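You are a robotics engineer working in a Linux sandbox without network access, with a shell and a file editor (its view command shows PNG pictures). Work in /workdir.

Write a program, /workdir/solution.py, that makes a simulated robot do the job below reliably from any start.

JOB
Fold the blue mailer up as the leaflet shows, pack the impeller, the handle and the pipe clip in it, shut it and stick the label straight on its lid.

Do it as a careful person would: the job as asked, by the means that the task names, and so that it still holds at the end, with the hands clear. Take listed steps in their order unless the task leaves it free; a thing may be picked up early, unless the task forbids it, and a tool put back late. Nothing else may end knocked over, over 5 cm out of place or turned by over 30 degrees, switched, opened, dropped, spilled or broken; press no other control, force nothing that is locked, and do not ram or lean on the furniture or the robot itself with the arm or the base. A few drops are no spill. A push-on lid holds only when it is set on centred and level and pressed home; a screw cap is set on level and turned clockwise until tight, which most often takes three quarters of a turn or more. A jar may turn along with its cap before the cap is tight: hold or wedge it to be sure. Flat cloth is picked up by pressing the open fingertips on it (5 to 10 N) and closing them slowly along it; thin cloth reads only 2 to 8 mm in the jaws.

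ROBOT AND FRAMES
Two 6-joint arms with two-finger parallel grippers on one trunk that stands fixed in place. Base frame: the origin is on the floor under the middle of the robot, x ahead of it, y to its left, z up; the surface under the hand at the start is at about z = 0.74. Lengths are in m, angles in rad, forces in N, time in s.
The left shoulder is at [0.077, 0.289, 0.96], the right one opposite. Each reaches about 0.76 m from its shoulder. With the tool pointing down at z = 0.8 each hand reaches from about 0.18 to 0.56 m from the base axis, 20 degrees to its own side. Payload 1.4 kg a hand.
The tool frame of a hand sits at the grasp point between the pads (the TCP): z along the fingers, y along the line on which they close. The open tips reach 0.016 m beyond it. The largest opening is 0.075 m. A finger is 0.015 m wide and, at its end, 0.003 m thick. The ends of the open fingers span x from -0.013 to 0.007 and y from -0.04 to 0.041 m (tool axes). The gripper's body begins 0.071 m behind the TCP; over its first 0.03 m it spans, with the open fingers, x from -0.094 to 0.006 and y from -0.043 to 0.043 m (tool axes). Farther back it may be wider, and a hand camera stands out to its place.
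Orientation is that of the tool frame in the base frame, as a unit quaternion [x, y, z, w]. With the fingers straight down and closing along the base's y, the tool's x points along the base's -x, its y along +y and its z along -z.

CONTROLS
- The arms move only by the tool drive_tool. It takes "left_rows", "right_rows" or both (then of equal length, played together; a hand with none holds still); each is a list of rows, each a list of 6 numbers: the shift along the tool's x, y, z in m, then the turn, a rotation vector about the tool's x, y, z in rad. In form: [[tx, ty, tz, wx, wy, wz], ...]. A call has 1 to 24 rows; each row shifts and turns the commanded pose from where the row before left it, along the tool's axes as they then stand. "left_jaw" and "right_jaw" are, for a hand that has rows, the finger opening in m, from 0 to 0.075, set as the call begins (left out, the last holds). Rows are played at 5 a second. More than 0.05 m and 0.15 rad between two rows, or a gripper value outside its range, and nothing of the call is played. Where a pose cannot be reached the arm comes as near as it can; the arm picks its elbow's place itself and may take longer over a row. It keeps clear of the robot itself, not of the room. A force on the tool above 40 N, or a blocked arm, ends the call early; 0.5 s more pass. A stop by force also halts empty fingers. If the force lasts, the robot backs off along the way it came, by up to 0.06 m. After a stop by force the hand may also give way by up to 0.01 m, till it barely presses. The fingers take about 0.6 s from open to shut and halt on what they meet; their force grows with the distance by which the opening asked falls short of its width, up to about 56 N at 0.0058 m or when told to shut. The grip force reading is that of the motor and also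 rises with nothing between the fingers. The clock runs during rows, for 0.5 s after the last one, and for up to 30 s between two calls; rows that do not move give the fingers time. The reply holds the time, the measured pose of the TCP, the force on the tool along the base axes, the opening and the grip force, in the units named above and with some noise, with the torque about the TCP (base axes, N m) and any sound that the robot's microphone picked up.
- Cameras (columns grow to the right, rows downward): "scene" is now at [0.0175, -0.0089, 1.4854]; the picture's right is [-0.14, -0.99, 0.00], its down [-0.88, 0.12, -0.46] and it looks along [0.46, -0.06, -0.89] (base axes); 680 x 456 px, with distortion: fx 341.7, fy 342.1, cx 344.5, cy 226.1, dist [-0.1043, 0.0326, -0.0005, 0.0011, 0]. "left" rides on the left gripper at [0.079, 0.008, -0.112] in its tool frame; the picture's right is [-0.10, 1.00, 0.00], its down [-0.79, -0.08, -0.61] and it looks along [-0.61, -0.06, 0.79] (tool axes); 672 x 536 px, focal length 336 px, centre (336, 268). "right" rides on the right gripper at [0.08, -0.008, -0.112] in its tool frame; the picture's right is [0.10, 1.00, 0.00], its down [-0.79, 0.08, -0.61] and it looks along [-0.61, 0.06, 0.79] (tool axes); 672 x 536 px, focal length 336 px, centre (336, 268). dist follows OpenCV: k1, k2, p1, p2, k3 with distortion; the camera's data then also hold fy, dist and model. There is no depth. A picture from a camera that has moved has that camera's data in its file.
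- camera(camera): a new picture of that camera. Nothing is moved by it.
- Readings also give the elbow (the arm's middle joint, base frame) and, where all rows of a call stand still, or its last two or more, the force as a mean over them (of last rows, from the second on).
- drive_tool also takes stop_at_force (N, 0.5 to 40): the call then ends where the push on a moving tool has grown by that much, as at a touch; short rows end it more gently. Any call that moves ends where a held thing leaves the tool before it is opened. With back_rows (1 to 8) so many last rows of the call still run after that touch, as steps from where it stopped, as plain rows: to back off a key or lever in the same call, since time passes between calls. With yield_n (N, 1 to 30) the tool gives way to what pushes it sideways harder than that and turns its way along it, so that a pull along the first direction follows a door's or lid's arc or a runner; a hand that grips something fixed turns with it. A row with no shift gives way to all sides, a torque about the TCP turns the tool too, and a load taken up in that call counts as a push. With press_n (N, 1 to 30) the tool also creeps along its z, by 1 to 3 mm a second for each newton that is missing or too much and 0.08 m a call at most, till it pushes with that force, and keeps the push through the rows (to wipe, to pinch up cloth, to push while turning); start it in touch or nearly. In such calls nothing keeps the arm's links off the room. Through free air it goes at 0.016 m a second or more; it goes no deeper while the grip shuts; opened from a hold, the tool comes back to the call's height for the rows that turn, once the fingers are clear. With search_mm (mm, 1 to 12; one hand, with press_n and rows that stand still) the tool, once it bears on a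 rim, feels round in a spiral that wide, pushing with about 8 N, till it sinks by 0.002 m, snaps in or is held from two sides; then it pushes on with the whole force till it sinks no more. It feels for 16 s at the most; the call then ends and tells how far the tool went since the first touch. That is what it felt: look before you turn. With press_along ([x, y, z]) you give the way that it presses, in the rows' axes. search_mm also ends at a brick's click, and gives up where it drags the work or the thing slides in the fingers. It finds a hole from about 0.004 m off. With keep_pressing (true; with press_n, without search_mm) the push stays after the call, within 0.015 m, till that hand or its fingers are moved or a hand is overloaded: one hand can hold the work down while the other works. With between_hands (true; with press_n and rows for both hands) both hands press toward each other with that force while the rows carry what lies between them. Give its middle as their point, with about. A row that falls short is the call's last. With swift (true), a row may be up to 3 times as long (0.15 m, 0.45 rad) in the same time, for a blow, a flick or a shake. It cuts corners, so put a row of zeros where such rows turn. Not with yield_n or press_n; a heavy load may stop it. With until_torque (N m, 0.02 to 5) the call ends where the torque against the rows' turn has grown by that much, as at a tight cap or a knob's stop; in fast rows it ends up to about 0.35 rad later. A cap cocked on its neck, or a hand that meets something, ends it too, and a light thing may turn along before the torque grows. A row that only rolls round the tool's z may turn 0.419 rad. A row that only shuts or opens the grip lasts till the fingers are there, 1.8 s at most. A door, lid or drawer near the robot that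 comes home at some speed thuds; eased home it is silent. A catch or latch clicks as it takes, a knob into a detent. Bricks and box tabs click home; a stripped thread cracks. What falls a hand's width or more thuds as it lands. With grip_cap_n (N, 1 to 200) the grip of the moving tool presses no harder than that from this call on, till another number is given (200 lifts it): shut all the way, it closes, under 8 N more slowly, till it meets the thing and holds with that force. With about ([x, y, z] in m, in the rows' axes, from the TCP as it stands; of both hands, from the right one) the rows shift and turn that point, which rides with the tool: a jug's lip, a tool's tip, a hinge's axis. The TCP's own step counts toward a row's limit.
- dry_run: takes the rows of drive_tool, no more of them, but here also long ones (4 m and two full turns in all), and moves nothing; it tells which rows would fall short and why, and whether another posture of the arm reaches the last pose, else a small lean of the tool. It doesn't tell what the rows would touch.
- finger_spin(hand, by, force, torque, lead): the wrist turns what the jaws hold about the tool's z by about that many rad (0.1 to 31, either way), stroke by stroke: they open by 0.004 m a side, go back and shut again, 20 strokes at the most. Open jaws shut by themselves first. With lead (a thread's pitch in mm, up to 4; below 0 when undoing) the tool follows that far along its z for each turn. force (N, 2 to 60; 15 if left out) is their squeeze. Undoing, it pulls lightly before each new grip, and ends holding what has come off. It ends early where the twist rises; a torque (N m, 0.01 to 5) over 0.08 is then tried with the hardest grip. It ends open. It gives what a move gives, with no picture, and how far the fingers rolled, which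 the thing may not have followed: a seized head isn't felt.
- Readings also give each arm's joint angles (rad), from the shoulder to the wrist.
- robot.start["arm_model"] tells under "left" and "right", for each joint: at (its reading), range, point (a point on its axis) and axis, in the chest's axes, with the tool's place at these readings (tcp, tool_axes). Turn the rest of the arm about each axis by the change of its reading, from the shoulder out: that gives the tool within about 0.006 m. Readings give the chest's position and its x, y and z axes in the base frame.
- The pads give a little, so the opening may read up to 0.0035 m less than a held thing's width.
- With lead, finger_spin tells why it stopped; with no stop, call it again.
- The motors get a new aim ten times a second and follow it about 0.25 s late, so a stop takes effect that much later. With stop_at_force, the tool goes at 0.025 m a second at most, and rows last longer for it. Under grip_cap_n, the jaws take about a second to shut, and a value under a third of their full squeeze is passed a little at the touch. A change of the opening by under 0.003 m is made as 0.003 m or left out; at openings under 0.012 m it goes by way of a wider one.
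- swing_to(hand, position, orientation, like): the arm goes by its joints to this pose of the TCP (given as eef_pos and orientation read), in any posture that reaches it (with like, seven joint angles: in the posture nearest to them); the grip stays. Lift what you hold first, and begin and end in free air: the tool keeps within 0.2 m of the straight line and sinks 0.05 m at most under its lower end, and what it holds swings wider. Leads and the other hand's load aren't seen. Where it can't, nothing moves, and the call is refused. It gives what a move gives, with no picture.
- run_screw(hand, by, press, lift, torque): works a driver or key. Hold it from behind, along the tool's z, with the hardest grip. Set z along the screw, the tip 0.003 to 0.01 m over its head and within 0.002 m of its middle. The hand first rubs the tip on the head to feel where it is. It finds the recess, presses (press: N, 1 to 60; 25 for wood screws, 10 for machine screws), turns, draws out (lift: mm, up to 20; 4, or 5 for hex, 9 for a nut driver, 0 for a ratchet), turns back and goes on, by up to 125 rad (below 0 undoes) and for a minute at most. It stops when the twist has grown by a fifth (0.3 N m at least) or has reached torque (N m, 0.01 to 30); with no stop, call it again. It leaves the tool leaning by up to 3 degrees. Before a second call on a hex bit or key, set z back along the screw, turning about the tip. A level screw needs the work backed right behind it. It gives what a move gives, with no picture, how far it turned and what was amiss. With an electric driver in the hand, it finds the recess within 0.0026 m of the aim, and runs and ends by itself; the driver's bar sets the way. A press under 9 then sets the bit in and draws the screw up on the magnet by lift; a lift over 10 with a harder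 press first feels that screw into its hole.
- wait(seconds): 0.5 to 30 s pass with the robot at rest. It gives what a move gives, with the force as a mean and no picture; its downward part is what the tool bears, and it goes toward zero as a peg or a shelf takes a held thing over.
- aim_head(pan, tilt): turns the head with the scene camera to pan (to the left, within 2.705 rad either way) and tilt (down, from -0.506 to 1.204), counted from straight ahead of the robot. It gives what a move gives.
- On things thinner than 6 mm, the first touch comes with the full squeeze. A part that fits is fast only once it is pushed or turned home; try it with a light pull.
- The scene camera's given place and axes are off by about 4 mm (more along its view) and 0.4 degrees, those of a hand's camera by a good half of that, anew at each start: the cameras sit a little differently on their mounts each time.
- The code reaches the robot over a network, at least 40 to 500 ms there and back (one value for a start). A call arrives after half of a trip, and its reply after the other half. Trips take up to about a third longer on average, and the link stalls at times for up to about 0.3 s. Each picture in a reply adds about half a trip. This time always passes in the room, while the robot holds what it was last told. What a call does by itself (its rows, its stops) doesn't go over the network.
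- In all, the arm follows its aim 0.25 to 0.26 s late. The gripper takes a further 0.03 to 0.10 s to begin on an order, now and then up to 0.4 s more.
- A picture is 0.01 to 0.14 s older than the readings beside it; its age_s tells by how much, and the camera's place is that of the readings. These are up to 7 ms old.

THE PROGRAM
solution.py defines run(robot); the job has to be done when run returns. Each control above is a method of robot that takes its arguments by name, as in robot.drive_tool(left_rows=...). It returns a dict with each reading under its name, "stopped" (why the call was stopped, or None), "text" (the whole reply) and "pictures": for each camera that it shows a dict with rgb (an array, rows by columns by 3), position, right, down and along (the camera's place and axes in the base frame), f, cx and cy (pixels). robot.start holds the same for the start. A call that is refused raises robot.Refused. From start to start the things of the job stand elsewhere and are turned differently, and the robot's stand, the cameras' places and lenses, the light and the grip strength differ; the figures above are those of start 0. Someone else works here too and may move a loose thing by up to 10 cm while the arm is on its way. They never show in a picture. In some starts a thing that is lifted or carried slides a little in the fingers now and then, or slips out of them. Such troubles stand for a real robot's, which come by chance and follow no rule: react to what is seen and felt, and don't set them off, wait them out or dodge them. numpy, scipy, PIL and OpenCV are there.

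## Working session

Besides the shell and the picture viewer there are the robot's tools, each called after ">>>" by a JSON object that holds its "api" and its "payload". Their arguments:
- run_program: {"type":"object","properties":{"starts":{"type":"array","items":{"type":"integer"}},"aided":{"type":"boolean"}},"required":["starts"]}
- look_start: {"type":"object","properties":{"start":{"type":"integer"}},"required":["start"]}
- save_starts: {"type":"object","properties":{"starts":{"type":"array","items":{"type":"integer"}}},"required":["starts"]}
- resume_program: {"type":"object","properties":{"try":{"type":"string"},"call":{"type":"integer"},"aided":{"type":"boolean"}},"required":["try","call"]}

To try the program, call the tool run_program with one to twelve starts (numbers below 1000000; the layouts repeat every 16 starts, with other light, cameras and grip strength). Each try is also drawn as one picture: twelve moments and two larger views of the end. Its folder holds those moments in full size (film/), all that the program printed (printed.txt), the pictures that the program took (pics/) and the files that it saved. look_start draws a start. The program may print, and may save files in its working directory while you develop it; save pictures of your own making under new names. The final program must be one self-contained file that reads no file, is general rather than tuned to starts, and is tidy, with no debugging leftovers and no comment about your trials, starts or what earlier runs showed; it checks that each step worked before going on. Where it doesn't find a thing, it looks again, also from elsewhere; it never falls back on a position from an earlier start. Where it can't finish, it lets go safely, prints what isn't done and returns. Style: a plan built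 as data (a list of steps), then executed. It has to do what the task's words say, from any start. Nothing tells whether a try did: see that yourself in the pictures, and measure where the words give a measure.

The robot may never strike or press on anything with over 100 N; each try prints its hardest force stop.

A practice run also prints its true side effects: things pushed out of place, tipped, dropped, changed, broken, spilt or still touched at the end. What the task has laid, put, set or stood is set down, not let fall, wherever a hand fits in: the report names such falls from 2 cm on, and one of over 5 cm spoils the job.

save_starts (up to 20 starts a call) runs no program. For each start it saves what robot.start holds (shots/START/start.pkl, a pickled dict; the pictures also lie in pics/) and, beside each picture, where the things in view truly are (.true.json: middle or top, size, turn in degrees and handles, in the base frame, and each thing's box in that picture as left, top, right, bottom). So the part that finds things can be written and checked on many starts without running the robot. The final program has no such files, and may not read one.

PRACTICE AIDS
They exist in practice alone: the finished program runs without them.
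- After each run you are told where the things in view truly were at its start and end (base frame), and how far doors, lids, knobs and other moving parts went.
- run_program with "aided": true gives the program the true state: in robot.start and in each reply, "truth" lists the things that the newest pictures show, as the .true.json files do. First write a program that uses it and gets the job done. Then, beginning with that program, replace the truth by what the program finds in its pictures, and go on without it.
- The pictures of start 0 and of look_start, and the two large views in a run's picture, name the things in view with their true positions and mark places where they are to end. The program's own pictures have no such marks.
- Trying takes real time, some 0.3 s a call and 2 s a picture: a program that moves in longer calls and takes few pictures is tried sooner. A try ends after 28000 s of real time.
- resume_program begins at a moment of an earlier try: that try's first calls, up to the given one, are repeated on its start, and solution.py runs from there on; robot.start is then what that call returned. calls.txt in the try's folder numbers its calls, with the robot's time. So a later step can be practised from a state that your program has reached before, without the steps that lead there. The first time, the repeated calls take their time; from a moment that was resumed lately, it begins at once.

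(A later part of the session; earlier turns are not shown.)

```bash
cd /workdir/src; cat f_fold.py
```

```text
# ---------------------------------------------------------------- folding

ELASTIC, KEPT = 13, 0.63
YIELD = {"front": 0.14, "back": 0.14, "lid": 0.13, "tuck": 0.12}


def settles(top):
    """The angle that a crease keeps after it was held at top degrees."""
    return max(0, KEPT * (top - ELASTIC))


def raised(target, mm):
    return pose(UP * mm * MM) @ target


def beside(rig, hand, target, x, y, z):
    """The target shifted along the mailer's axes, by mm, with y counted toward the hand's own side."""
    return pose(rig.along(x, SIGN[hand] * y, z) * MM) @ target


def park(rig, hand):
    """Take a hand up, and out of the head camera's way."""
    here = rig.arms[hand].goal
    if here[2, 3] < 0.9:
        rig.move(hand, raised(here, (0.9 - here[2, 3]) / MM))
    rig.travel(hand, pose((0.3, SIGN[hand] * 0.42, 1.05), aim(hand, -20, 25)))


def is_down(rig, hand):
    return rig.where(hand)[2] < 100


def hold(rig, hand, x, y, attitude, force=24, z=3, over=None):
    """Press the card to the table. A hand that is over it already needs no new look."""
    def place(up):
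        return rig.spot(hand, x, y, z + up, *attitude)

    if over is None:
        rig.move(hand, [place(125 - z), place(42)], jaw=0)
        rig.look(hand)
    else:
        rig.move(hand, place(over))
    rig.move(hand, place(7), settle=2)
    rig.move(hand, place(0), step=3, force=-4 * UP)
    rig.move(hand, place(0), force=-force * UP)
    rig.mailer.shaken(1.5, 0.5)
    rig.show("hold", hand)


def let_go(rig, hand, rise=100):
    here = rig.arms[hand].goal
    rig.move(hand, here, force=-4 * UP)
    rig.move(hand, raised(here, 12), step=4)
    rig.move(hand, raised(here, rise))
    rig.mailer.shaken(2, 0.7)


class Arc:
    """The way of a fingertip round a crease: x, y on the flat blank, off mm outside the card.

    The hand's attitude, and the fingertip's drift (mm) along x, may depend on the crease's angle."""

    def __init__(self, rig, hand, name, x, y, off, attitude, drift=np.zeros_like):
        self.rig, self.hand, self.name, self.attitude, self.drift = rig, hand, name, attitude, drift
        self.local = np.array([x, y, -off]) * MM
        panel = PANELS[name]
        self.out = np.cross(UP, panel.axis)
        self.radius = (self.local - panel.point) @ self.out
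        self.bias = np.zeros(3)

    def place(self, degrees, beyond=0):
        local = self.local + (self.out * beyond + (self.drift(degrees), 0, 0)) * MM
        point = carry(self.rig.mailer.posed(self.name, degrees), local)
        axes = aim(self.hand, *self.attitude(degrees)) if callable(self.attitude) else self.attitude
        return pose(point + self.bias, self.rig.mailer.frame[:3, :3] @ axes)

    def push(self, degrees, inward=0):
        axes = self.rig.mailer.posed(self.name, degrees)[:3, :3]
        torque = YIELD.get(self.name, 0.045) * np.clip(degrees / ELASTIC, 0, 1)
        return axes @ (UP * torque / self.radius - self.out * inward)

    def polar(self):
        """How far the fingertip is beyond its place (mm), and the crease's angle that it stands for."""
        tip = carry(inverse(self.rig.mailer.posed(self.name, 0)), self.rig.arms[self.hand].tip[:3, 3] - self.bias)
        tip -= PANELS[self.name].point
        angle = (np.arctan2(tip[2], tip @ self.out) - np.arctan2(self.local[2], self.radius)) / DEG
        return (np.hypot(tip[2], tip @ self.out) - np.hypot(self.local[2], self.radius)) / MM, (angle + 90) % 360 - 90

    def follow(self, start, top, inward=0, stride=22):
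        """Push the panel round to top degrees, making up for the arm's give on the way."""
        shift, aimed, now = np.zeros(3), start, start
        for _ in range(int((top - start) / stride) + 7):
            angles = np.linspace(aimed, min(top, now + np.clip(0.6 * (top - now), 5, stride)), 5)[1:]
            aimed = angles[-1]
            self.rig.move(self.hand, [pose(shift) @ self.place(a) for a in angles], step=6,
                          force=[self.push(a, inward) for a in angles])
            miss = (self.place(aimed) - self.rig.arms[self.hand].tip)[:3, 3]
            if inward:
                radial = self.rig.mailer.posed(self.name, aimed)[:3, :3] @ self.out
                miss -= radial * (miss @ radial)
            shift = np.clip(shift + 0.7 * miss, -0.025, 0.025)
            beyond, now = self.polar()
            self.rig.mailer.expect(self.name, now, 8)
            if VERBOSE: self.rig.picture("scene"); self.rig.picture(self.hand); self.rig.show(f"   arc {aimed:.0f} now {now:.0f} b{beyond:.0f}", self.hand)
            if now > top - 1.5 or beyond < -12:
                break
        self.rig.show(f"  arc {aimed:.0f} now {now:.0f} b{beyond:.0f} shift{shift*1e3}", self.hand)
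        return now

    def back_to(self, start, end):
        angles = np.linspace(start, end, 2 + int(abs(start - end) / 8))[1:]
        self.rig.mailer.expect(self.name, max(end, settles(start)), 8)
        self.rig.move(self.hand, [self.place(a) for a in angles], step=10)


VERBOSE = 0


def prise_wing(rig, hand, press=7):
    """Lift a lid wing by pressing on its edge, so that it stays a little off the table."""
    wing = hand + " wing"
    if rig.mailer.angle("back") > 12:
        return
    hold(rig, OTHER[hand], 140, 10, (60, 30, 0))
    arc = Arc(rig, hand, wing, 192, SIGN[hand] * 135.7, 0, aim(hand, 0, 18))
    for top in (21, 25, 30, 35):
        rig.move(hand, [raised(arc.place(0, 10), 70), raised(arc.place(0, 10), 20)], jaw=0, settle=1)
        rig.look(hand)
        rig.move(hand, raised(arc.place(0, 7), 5), settle=2)
        rig.move(hand, raised(arc.place(0, 7), -1), step=2, force=-2 * UP)
        ramp = np.linspace(0.15, 1, 7)
        rig.move(hand, [raised(arc.place(0, 7 - 9 * k), -1) for k in ramp],
                 force=[arc.push(0, press * k) - 2 * UP for k in ramp])
        arc.bias = (rig.arms[hand].tip - arc.place(0))[:3, 3] + UP * 1.5 * MM
        rig.show("edge", hand)
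        reached = arc.follow(0, top, press, 12)
        arc.bias = np.zeros(3)
        rig.wait(2)
        rig.move(hand, [arc.place(reached - 3, 16), scoop(rig, hand, 186, 152, 28, 66)], step=7, jaw=0)
        rig.mailer.shaken(2, 1)
        kept = rig.measure(wing, 8, -2, 30, hand, "scene")
        if kept is not None and kept > 4.8:
            return let_go(rig, OTHER[hand], 40)
    raise Trouble("the lid's wing doesn't come off the table")


def scoop(rig, hand, x, y, z, side):
    """The pose that has the tip of the open hand's lower pad at this place."""
    return rig.spot(hand, x, y, z, 0, 18, side) @ pose((0, -SIGN[hand] * 37.5 * MM, 0))


def lift_back(rig, hand):
    """Slide the lower finger under the wing and the lid, and lift them till the back wall keeps an angle."""
    s = SIGN[hand]
    if rig.mailer.angle("back") > 12:
        return
    hold(rig, OTHER[hand], 22, 22, (90, 12, -34), over=20)
    rig.move(hand, scoop(rig, hand, 186, 152, 22, 66), jaw=75, settle=1)
    rig.look(hand)
    rig.move(hand, scoop(rig, hand, 186, 146, 7, 66), settle=2)
    rig.move(hand, [scoop(rig, hand, 186, y, z, 66) for y, z in ((144, 2), (120, 2))], step=4, force=-1.5 * UP)
    rig.call("camera", camera=hand); rig.show("in", hand)
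    rig.move(hand, [scoop(rig, hand, 186, y, z, 67) for y, z in ((105, 6), (85, 8), (64, 9))], step=5,
             force=[rig.along(0, -s * f, 0.5) for f in (0.5, 1, 1.5)])
    rig.call("camera", camera=hand); rig.show("root", hand)
    angles = np.array([10, 20, 32, 44, 54])
    arc = [scoop(rig, hand, 56.5 + 130 * cos(a), 64, 130 * sin(a), min(84, 67 + a)) for a in angles]
    rig.move(hand, arc, step=6, force=[rig.along(-sin(a), -s * 0.5, cos(a)) * min(1.3, a / 12) for a in angles])
    rig.call("camera", camera=hand); rig.show("up", hand)
    rig.wait(3)
    rig.move(hand, [arc[2], scoop(rig, hand, 182, 70, 28, 76), scoop(rig, hand, 182, 165, 28, 72)], step=10)
    rig.mailer.shaken(3, 1.5)
    rig.mailer.expect("lid", 2, 3)
    rig.mailer.expect(hand + " wing", 8, 4)
    kept = rig.measure("back", 21, 0, 45, "scene", hand)
    if kept is None or kept < 12:
        raise Trouble("the back wall doesn't come off the table")


def lean_of_lid(rig):
    """The angle at which the tuck flap stands from the back crease."""
    return rig.mailer.angle("back") + rig.mailer.angle("lid") * 2 / 3


def behind_lid(rig, hand, lean):
    """Put the fingertips behind the tuck flap, from the side. Returns their way round the back crease."""
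    def attitude(a):
        return np.interp(a, [90, 140], [0, 12]), np.interp(a, [90, 140], [lean, 8]), np.interp(a, [90, 140], [72, 52])

    arc = Arc(rig, hand, "back", 258, SIGN[hand] * 58, 15, attitude)
    start = lean_of_lid(rig) - 2
    rig.move(hand, [beside(rig, hand, arc.place(start), -20, 110, 30), beside(rig, hand, arc.place(start), 0, 36, 16)],
             jaw=0, settle=1)
    rig.look(hand)
    start = min(start, lean_of_lid(rig) - 2)
    rig.move(hand, arc.place(start), step=10, settle=1)
    return arc, start


def leave_lid(rig, hand, arc, reached):
    """Let the back wall spring back, and see where it stays."""
    arc.back_to(reached, 72)
    rig.move(hand, [beside(rig, hand, arc.place(72), 0, 75, 30), rig.spot(hand, 30, 230, 190, 0, 10, 40)])
    rig.mailer.expect("lid", 1, 3)
    return rig.measure("back", 86, 60, 102, "scene", hand)


def press_back(rig, hand, arc, start, top):
    """Lay the back wall over the base and press near its crease. Returns the angle that it keeps."""
    arc.follow(start, 142, stride=25)
    way = [Arc(rig, hand, "back", x, SIGN[hand] * y, off, aim(hand, *posture)) for x, y, off, posture in
           ((225, 52, 10, (25, 8, 40)), (185, 46, 6, (45, 10, 25)), (150, 42, 4, (65, 12, 10)), (112, 40, 3, (75, 12, 0)))]
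    root = way[-1]
    rig.move(hand, [part.place(a) for part, a in zip(way, (139, 134, 129, 123))], step=10,
             force=[part.push(135, 0.5) for part in way])
    rig.call("camera", camera=hand); rig.show(f"root {root.polar()[0]:.0f} {root.polar()[1]:.0f}", hand)
    for angle in (113, 106, 100):
        if root.polar()[0] > 16:
            rig.move(hand, [root.place(angle, 15), root.place(angle)], step=10)
            rig.show(f"inward {angle} {root.polar()[0]:.0f}", hand)
    rig.move(hand, [root.place(a) for a in (127, 137)], step=5, force=root.push(135))
    press = 3
    for _ in range(7):
        rig.move(hand, root.place(top), step=3, force=press * root.push(top) * root.radius / YIELD["back"], rest=8)
        rig.show(f"press {press:.1f} polar {root.polar()[1]:.1f}", hand)
        press = np.clip(press + 0.3 * (top + 1 - root.polar()[1]), 1, 13)
    rig.move(hand, [part.place(125) for part in (*way[::-1], arc)], step=12)
    for side in HANDS:
        rig.mailer.expect(side + " back ear", -10, 6)
    return leave_lid(rig, hand, arc, 125)


def raise_back(rig, hand):
    """Push the back wall up by the tuck flap, and press its crease till it stays upright."""
    other, top = OTHER[hand], 149
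    if is_down(rig, other):
        arc, start = behind_lid(rig, hand, 15)
        arc.back_to(arc.follow(start, 92, stride=25), 40)
        let_go(rig, other, 50)
        hold(rig, other, 20, 148, (0, 4, 25), force=18)
        start = 40
    else:
        hold(rig, other, 20, 148, (0, 4, 25), force=18)
        arc, start = behind_lid(rig, hand, 15)
    kept = press_back(rig, hand, arc, start, top)
    for _ in range(2):
        if kept is not None and kept < 84:
            top = min(164, top + (87.5 - kept) / KEPT)
            kept = press_back(rig, hand, *behind_lid(rig, hand, 15), top)
    let_go(rig, other, 110)
    if kept is None or kept < 78:
        raise Trouble("the back wall doesn't stay upright")


def flatten_wing(rig, hand):
    """Pinch the wing and the lid together, so that the wing clears the side wall later on."""
    def place(out):
        grip = pose(np.array([190, SIGN[hand] * (68 + out), out / 12]) * MM, about("y", 90) @ aim(hand, 90, 55))
        return rig.mailer.poses["lid"] @ grip

    rig.move(hand, [raised(place(110), 30), place(85)], jaw=50, settle=1)
    rig.look(hand)
    rig.move(hand, place(0), step=12, settle=1)
    rig.move(hand, place(0), jaw=0, rest=8)
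    rig.call("camera", camera=hand); rig.show("pinched", hand)
    rig.move(hand, place(0), jaw=40, rest=3)
    rig.move(hand, [place(85), raised(place(120), 30)], step=15)
    rig.mailer.shaken(2, 1)
    rig.mailer.expect("back", rig.mailer.angle("back"), 4)
    rig.measure(hand + " wing", 4, -8, 20, hand, "scene")


def right_back(rig, hand):
    """Undo the lean that the back wall has taken."""
    for least in (84, 80, 76):
        if lean_of_lid(rig) >= least:
            return
        arc, start = behind_lid(rig, hand, np.interp(lean_of_lid(rig), [25, 60], [45, 25]))
        leave_lid(rig, hand, arc, arc.follow(start, 103))


def grip_place(hand, y, radius, lean):
    """The fingertips' pose on the flat front wall, for a grip from its free edge."""
    return pose(np.array([-56.5 - radius, SIGN[hand] * y, 0]) * MM, about("y", -90) @ aim(hand, 90, lean))


def swing_front(rig, hand, grip, start, end, press=3):
    """Turn the gripped front wall about its crease, the table bearing the base."""
    angles = np.linspace(start, end, 2 + int(abs(end - start) / 8))[1:]
    rig.move(hand, [rig.mailer.posed("front", a) @ grip for a in angles], force=-press * UP, step=10)
    rig.mailer.expect("front", end, 3)


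def raise_front(rig, hand):
    """Rock the blank back by its lid, take the front wall out of the air and fold it on the table."""
    other, back = OTHER[hand], rig.mailer.angle("back")
    if rig.mailer.angle("front") > 40:
        return
    lid = Arc(rig, other, "back", 222, SIGN[other] * 10, -5, lambda a: (35, 45, -20))
    grip = grip_place(hand, 45, 36, 32)
    fork = pose(rig.along(-12, 0, 15) * MM) @ rig.mailer.posed("front", 58) @ grip
    rig.move(other, [raised(lid.place(back + 24), 10), lid.place(back + 7)], settle=1)
    rig.move(hand, [pose(rig.along(-32, -SIGN[other] * 20, 50) * MM) @ fork, pose(rig.along(-32, 0, 12) * MM) @ fork], jaw=56, settle=1)
    rig.look(hand)
    rig.move(other, [lid.place(back - a, -a / 4) for a in (0, 10, 20, 30, 40)], step=7)
    rig.call("camera", camera=hand); rig.show("tipped", other)
    rig.move(hand, fork, step=8, settle=1)
    rig.call("camera", camera=hand); rig.show("fork", hand)
    rig.move(hand, fork, jaw=18)
    rig.move(other, [lid.place(back - a) for a in (30, 15, 0, -12)], step=12)
    rig.move(hand, fork, jaw=0, rest=4)
    rig.call("camera", camera=hand); rig.show("shut", hand)
    rig.move(other, rig.spot(other, 40, 210, 200, 0, 10, 30))
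    rig.move(hand, rig.mailer.posed("front", 58) @ grip, force=-3 * UP, step=5)
    rig.call("camera", camera=hand); rig.show("down", hand)
    swing_front(rig, hand, grip, 58, 102)
    rig.wait(5)
    rig.call("camera", camera="scene"); rig.show("over", hand)
    swing_front(rig, hand, grip, 102, 60, 1)
    rig.move(hand, rig.arms[hand].goal, jaw=30, rest=3)
    rig.mailer.shaken(10, 4)
    rig.mailer.expect("back", back - 16, 6)
    kept = rig.measure("front", 55, -5, 80, "scene", hand)
    if kept is None or kept < 40:
        raise Trouble("the front wall doesn't stay up")


def hold_front(rig, hand, y=25, lean=35):
    """Take the front wall by its faces and hold it upright on the table."""
    grip, start = grip_place(hand, y, 38, lean), max(58, rig.mailer.angle("front"))

    def place(back):
        return rig.mailer.posed("front", start) @ grip @ pose((0, 0, -back * MM))

    rig.move(hand, place(55), jaw=40, settle=1)
    rig.look(hand)
    rig.move(hand, place(0), step=10, settle=1)
    rig.move(hand, place(0), jaw=0, rest=4)
    if rig.arms[hand].jaw < MM:
        raise Trouble("the fingers have missed the front wall")
    swing_front(rig, hand, grip, start, max(85, start), 4)
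    bear_down(rig, hand, 10)
    rig.mailer.shaken(4, 2)
    rig.look(hand)
    rig.look("scene")
    rig.mailer.ride(hand)
    rig.show("held", hand)


def right_front(rig, hand):
    """Bring the held front wall quite upright, so that its ear lies low."""
    change = rig.mailer.posed("front", np.clip(rig.mailer.angle("front") + 4, 80, 89)) @ inverse(rig.mailer.poses["front"])
    rig.mailer.ride(None)
    rig.move(hand, change @ rig.arms[hand].goal, force=-8 * UP)
    rig.mailer.ride(hand)
    rig.mailer.expect("front", 88, 2)
    rig.mailer.shaken(2, 1)
    rig.show("front righted", hand)


def survey(rig, hand):
    """Take the hand's camera over its side of the box."""
    rig.move(hand, [rig.spot(hand, x, y, 135, 90, 12, -10) for x, y in ((-35, 165), (-8, 100))])


def fold_ear(rig, hand, wall):
    """Swing an ear into the box and on, until it rests along the side."""
    def attitude(b):
        if wall == "front":
            return np.interp(b, [0, 30], [75, 90]), 50, np.interp(b, [0, 30, 125, 150], [-12, 0, 0, 8])
        return np.interp(b, [30, 100], [0, -25]), np.interp(b, [30, 100], [7, 0]), np.interp(b, [30, 100], [54, 62])

    def drift(b):
        return np.interp(b, [-15, 45, 95, 150], [-8, 8, 12, 2]) if wall == "back" else 0

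    arc = Arc(rig, hand, f"{hand} {wall} ear", -92 if wall == "front" else 76, SIGN[hand] * 122, 6, attitude, drift)
    top, kept = 148, rig.mailer.angle(arc.name)
    if arc.name in rig.mailer.settled:
        return
    rig.mailer.expect(arc.name, kept, 4)
    for attempt in range(4):
        if attempt and wall == "back":
            right_back(rig, hand)
        start = min(40, kept - 24)
        rig.move(hand, [beside(rig, hand, arc.place(start), 0, 48, up) for up in (80, 15)], jaw=0, settle=1)
        rig.look(hand)
        rig.move(hand, arc.place(start), step=10, settle=1)
        reached = arc.follow(start, top)
        rig.wait(6)
        arc.back_to(reached, 60)
        rig.move(hand, [raised(arc.place(55, 30), 10), raised(arc.place(55, 55), 60)])
        survey(rig, hand)
        rig.mailer.shaken(2, 1)
        if wall == "back" and "back" not in rig.mailer.settled:
            rig.mailer.expect(arc.name, 70, 30)
            rig.measure("back", 72, 15, 100, hand, "scene")
        kept = rig.measure(arc.name, settles(reached), -12, 110, hand, "scene")
        if kept is None:
            kept = settles(reached) if rig.mailer.angle("back") > 62 else 50
        if kept > 80:
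            return rig.mailer.settle(arc.name, kept, 3)
        top = np.clip(reached + 8, top, 160)
    raise Trouble(f"the {arc.name} springs back to {kept:.0f} degrees")


def bear_down(rig, hand, force):
    rig.move(hand, rig.arms[hand].goal, force=-force * UP)


def astride(rig, hand, y, z, jaw, side):
    """The pose that has the outer of the two fingertips at y, z beside the box."""
    place = rig.spot(hand, np.interp(z, [20, 55], [23, -4]), y, z, 0, np.interp(z, [20, 55], [46, 36]), side)
    return place @ pose((0, -SIGN[hand] * jaw / 2 * MM, 0))


WIPE = ((57, 48, 26, 4), (56, 38, 14, 4), (50, 34, 2, 4), (40, 32, 0, 3.5), (28, 30, 0, 3), (20, 30, 0, 2.5), (19, 30, 0, 2))


def wipe_wall(rig, hand):
    """With the outer finger backing the outer wall, wipe the inner wall down and against it."""
    shift, arm = np.zeros(3), rig.arms[hand]
    for name, degrees, within in (("outer", 50, 6), ("top", 45, 15), ("inner", 35, 25)):
        rig.mailer.expect(f"{hand} {name}", degrees, within)
    for z, jaw, side, inward in WIPE:
        target = astride(rig, hand, 91, z, jaw, side)
        for again in (True, z > 45, False):
            rig.move(hand, pose(shift) @ target, step=4, swing=4, force=rig.along(0, -SIGN[hand] * inward, -inward), jaw=jaw)
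            miss = (target - arm.tip)[:3, 3]
            shift = np.clip(shift + 0.6 * (miss - rig.along(0, 1, 0) * (miss @ rig.along(0, 1, 0))), -0.02, 0.02)
            rig.call("camera", camera=hand); rig.show(f"wipe {z} {jaw} {shift*1e3}", hand)
            if z == WIPE[0][0] or miss[2] > -6.5 * MM:
                break
            if not again:
                leave_wall(rig, hand)
                raise Trouble(f"the {hand} inner wall doesn't go down")


def leave_wall(rig, hand):
    rig.move(hand, astride(rig, hand, 104, 36, 50, 5), jaw=50, step=6)
    rig.move(hand, [astride(rig, hand, y, z, 75, side) for y, z, side in ((115, 56, 25), (145, 56, 50), (185, 90, 55))],
             jaw=75, step=12)
    rig.call("camera", camera=hand); rig.show(f"left", hand)


def on_wall(rig, hand, total, lean, side, jaw=0):
    """The pose that has the inner finger on the inner wall, at total degrees from flat."""
    s, curl = SIGN[hand], max(0, total - 90) / 2
    point = carry(rig.mailer.posed(hand + " inner", curl, curl, min(90, total)), np.array([-4, s * 203, -3]) * MM)
    axes = rig.mailer.frame[:3, :3] @ aim(hand, 0, lean, side)
    return pose(point + axes[:, 1] * s * (jaw / 2 + 2) * MM, axes)


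def lift_wall(rig, hand, edge, roll):
    """Roll the held box about a line, edge mm to the holder's side, reach under its flat side wall and bend that up."""
    s, other, outer = SIGN[hand], OTHER[hand], hand + " outer"

    def rolled(degrees):
        return frame @ pivot(np.array([0, -s * edge * MM, 0]), (s * degrees * DEG, 0, 0)) @ inverse(frame) @ held

    for attempt in range(4):
        if rig.mailer.angle(outer) > 17:
            return
        if attempt == 3:
            raise Trouble(f"the {outer} wall doesn't come off the table")
        rig.move(hand, rig.spot(hand, -32, 250, 25, 0, 15, 54), jaw=0, settle=1)
        rig.look(hand)
        bear_down(rig, other, 3)
        held, frame, grip = rig.arms[other].goal, rig.mailer.frame, rig.arms[other].q
        rig.mailer.ride(None)
        rig.move(other, [raised(rolled(roll * k / 3), 3 * k * attempt) for k in (1, 2, 3)], force=-UP, swing=3)
        rig.call("camera", camera=hand); rig.call("camera", camera="scene"); rig.show(f"rolled {turn_of(rig.arms[other].tip@inverse(held))@frame[:3,:3]/DEG} {rig.hts()}", hand, other)
        rig.move(hand, [rig.spot(hand, -32, 208, 25, 0, 15, 54), rig.spot(hand, -8, 185, 45, 0, 15, 64)], step=12)
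        rig.call("camera", camera=hand); rig.show("under", hand)
        rig.move(other, [rolled(roll * k / 3) for k in (2, 1, 0)], force=-4 * UP, swing=3)
        rig.mailer.holder, rig.mailer.held_at = other, grip
        for force in (15, 8):
            bear_down(rig, other, force)
        rig.mailer.shaken(3, 1)
        way = [on_wall(rig, hand, total, lean, side) for total, lean, side in ((35, 15, 64), (50, 20, 64), (68, 30, 60))]
        rig.move(hand, way, step=9, force=rig.along(0, -s * 0.7, 0.5), rest=10)
        rig.call("camera", camera=hand); rig.show("lifted", hand, other)
        rig.move(hand, [way[1], way[0], rig.spot(hand, -8, 250, 55, 0, 15, 64), rig.spot(hand, 0, 245, 160, 0, 10, 40)])
        if "back" not in rig.mailer.settled:
            rig.mailer.expect("back", rig.mailer.angle("back") - 3, 4)
        rig.measure(outer, 30, -5, 60, hand, "scene")
        rig.look("scene")


def curl_wall(rig, hand):
    """Raise a side's outer wall and roll its inner wall over the ears."""
    s = SIGN[hand]
    if rig.mailer.angle(hand + " top") + rig.mailer.angle(hand + " inner") > 45:
        rig.move(hand, [astride(rig, hand, 185, z, 60, 52) for z in (110, 50)], jaw=60, settle=1)
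        rig.look(hand)
        return rig.move(hand, [astride(rig, hand, y, z, 60, side) for y, z, side in ((140, 46, 48), (115, 54, 42), (92, 57, 36))],
                        step=6, force=rig.along(0, -s * 1.5, -0.5))
    rig.move(hand, rig.spot(hand, -8, 245, 34, 0, 15, 58), jaw=0, settle=1)
    rig.look(hand)
    rig.move(hand, [rig.spot(hand, -8, 205, 34, 0, 15, 58), rig.spot(hand, -4, 185, 45, 0, 15, 64)], step=12)
    rig.move(hand, [on_wall(rig, hand, *stage) for stage in ((35, 15, 64), (50, 20, 64), (70, 30, 60), (88, 36, 55))],
             step=9, force=rig.along(0, -s * 0.7, 0.5))
    rig.call("camera", camera=hand); rig.show("up", hand)
    rig.move(hand, on_wall(rig, hand, 92, 36, 52, 60), step=10)
    rig.move(hand, on_wall(rig, hand, 100, 36, 52, 60), jaw=60, step=4, rest=3)
    rig.move(hand, [on_wall(rig, hand, total, 36, side, 60) for total, side in ((130, 45), (158, 36))],
             step=6, force=rig.along(0, -s * 1.5, -1))


def lock_wall(rig, hand):
    """Pinch the inner wall to the outer one, and ease the pinch while the palm presses the ridge home."""
    arm, clicks = rig.arms[hand], rig.clicks
    for down in (20, 22, 23, 24):
        for up in (3, 4, 4):
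            rig.move(hand, raised(arm.tip, up), jaw=0, grip_cap_n=32, force=rig.along(0, -SIGN[hand], 1), rest=9)
            rig.call("camera", camera=hand); rig.show(f"close", hand)
            if arm.jaw < 12 * MM:
                break
        if arm.jaw < 4.5 * MM:
            leave_wall(rig, hand)
            for name in ("top", "inner"):
                rig.mailer.expect(f"{hand} {name}", 3, 10)
            rig.measure(hand + " outer", 3, -5, 95, hand, "scene")
            raise Trouble(f"the {hand} wall isn't between the fingers")
        seat = raised(arm.tip, -6)
        with suppress(Trouble):
            rig.move(hand, [seat] * 3, force=[-down * k * UP for k in (0.3, 0.7, 1)], contact=PALM, rest=4)
            rig.show(f"press {down}", hand)
            for jaw in (13, 0, 13, 0, 13):
                if rig.clicks < clicks + 2:
                    rig.move(hand, seat, force=-down * UP, contact=PALM, jaw=jaw, grip_cap_n=200 if jaw else 32, rest=6)
                    rig.call("camera", camera=hand); rig.show(f"eased {jaw}", hand)
        with suppress(Trouble):
            rig.move(hand, raised(seat, 6), jaw=20, grip_cap_n=200)
        if rig.clicks >= clicks + 2:
            for name in ("front", "back", *(f"{hand} {name}" for name in ("outer", "top", "inner", "front ear", "back ear"))):
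                rig.mailer.settle(name, 89.5, 1)
            return
    leave_wall(rig, hand)
    rig.mailer.expect(f"{hand} inner", 65, 10)
    raise Trouble(f"the tabs of the {hand} wall didn't click")


def hold_wall(rig, hand):
    """Hold the box by a locked side wall, which the fingers may be astride already, and tip it onto its floor."""
    if rig.mailer.holder == hand:
        return
    if not is_down(rig, hand):
        return grip_wall(rig, hand)
    rig.mailer.ride(None)
    rig.move(hand, pose(raised(rig.arms[hand].tip, 5)[:3, 3], astride(rig, hand, 85, 20, 0, -2)[:3, :3]), jaw=7, rest=5)
    bear_down(rig, hand, 6)
    rig.mailer.ride(hand)
    rig.show("wall held", hand)


def let_wall_go(rig, hand):
    if not is_down(rig, hand):
        return
    if rig.mailer.holder == hand:
        rig.mailer.ride(None)
    here = rig.arms[hand].tip
    rig.move(hand, here, jaw=32, rest=3)
    rig.move(hand, raised(here, 22), step=6)
    rig.move(hand, [beside(rig, hand, here, -25, 0, 66), beside(rig, hand, here, -50, 110, 120)], step=15)
    rig.mailer.shaken(4, 2)


def let_front_go(rig, hand):
    here = rig.arms[hand].goal
    if not is_down(rig, hand):
        return
    if rig.mailer.holder == hand:
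        rig.mailer.ride(None)
    rig.move(hand, here, jaw=30, rest=3)
    rig.move(hand, [here @ pose((0, 0, -0.06)), rig.spot(hand, -20, 170, 150, 80, 15, -10)])
    rig.mailer.shaken(4, 2)
    rig.mailer.expect("front", *((87, 3) if "front" in rig.mailer.settled else (55, 6)))
    rig.look(hand)
    rig.look("scene")


def carry_box(rig, hand, x, y, yaw=0):
    """Slide the held box to a place on the table."""
    rig.home, goal = (x, y, yaw), pose((x, y, TABLE), about("z", yaw))
    for _ in range(2):
        change = goal @ inverse(rig.mailer.frame)
        rig.move(hand, raised(change @ rig.arms[hand].goal, 2), step=10, swing=4, loaded=True)
        rig.move(hand, raised(rig.arms[hand].goal, -2), force=-8 * UP, loaded=True)
        rig.mailer.shaken(3, 1.5)
        rig.look("scene")
        rig.show("carried", hand)
        if rig.is_home(12, 4):
            return
    if not rig.is_home(25, 8):
        raise Trouble("the box doesn't go along with the hand")
```

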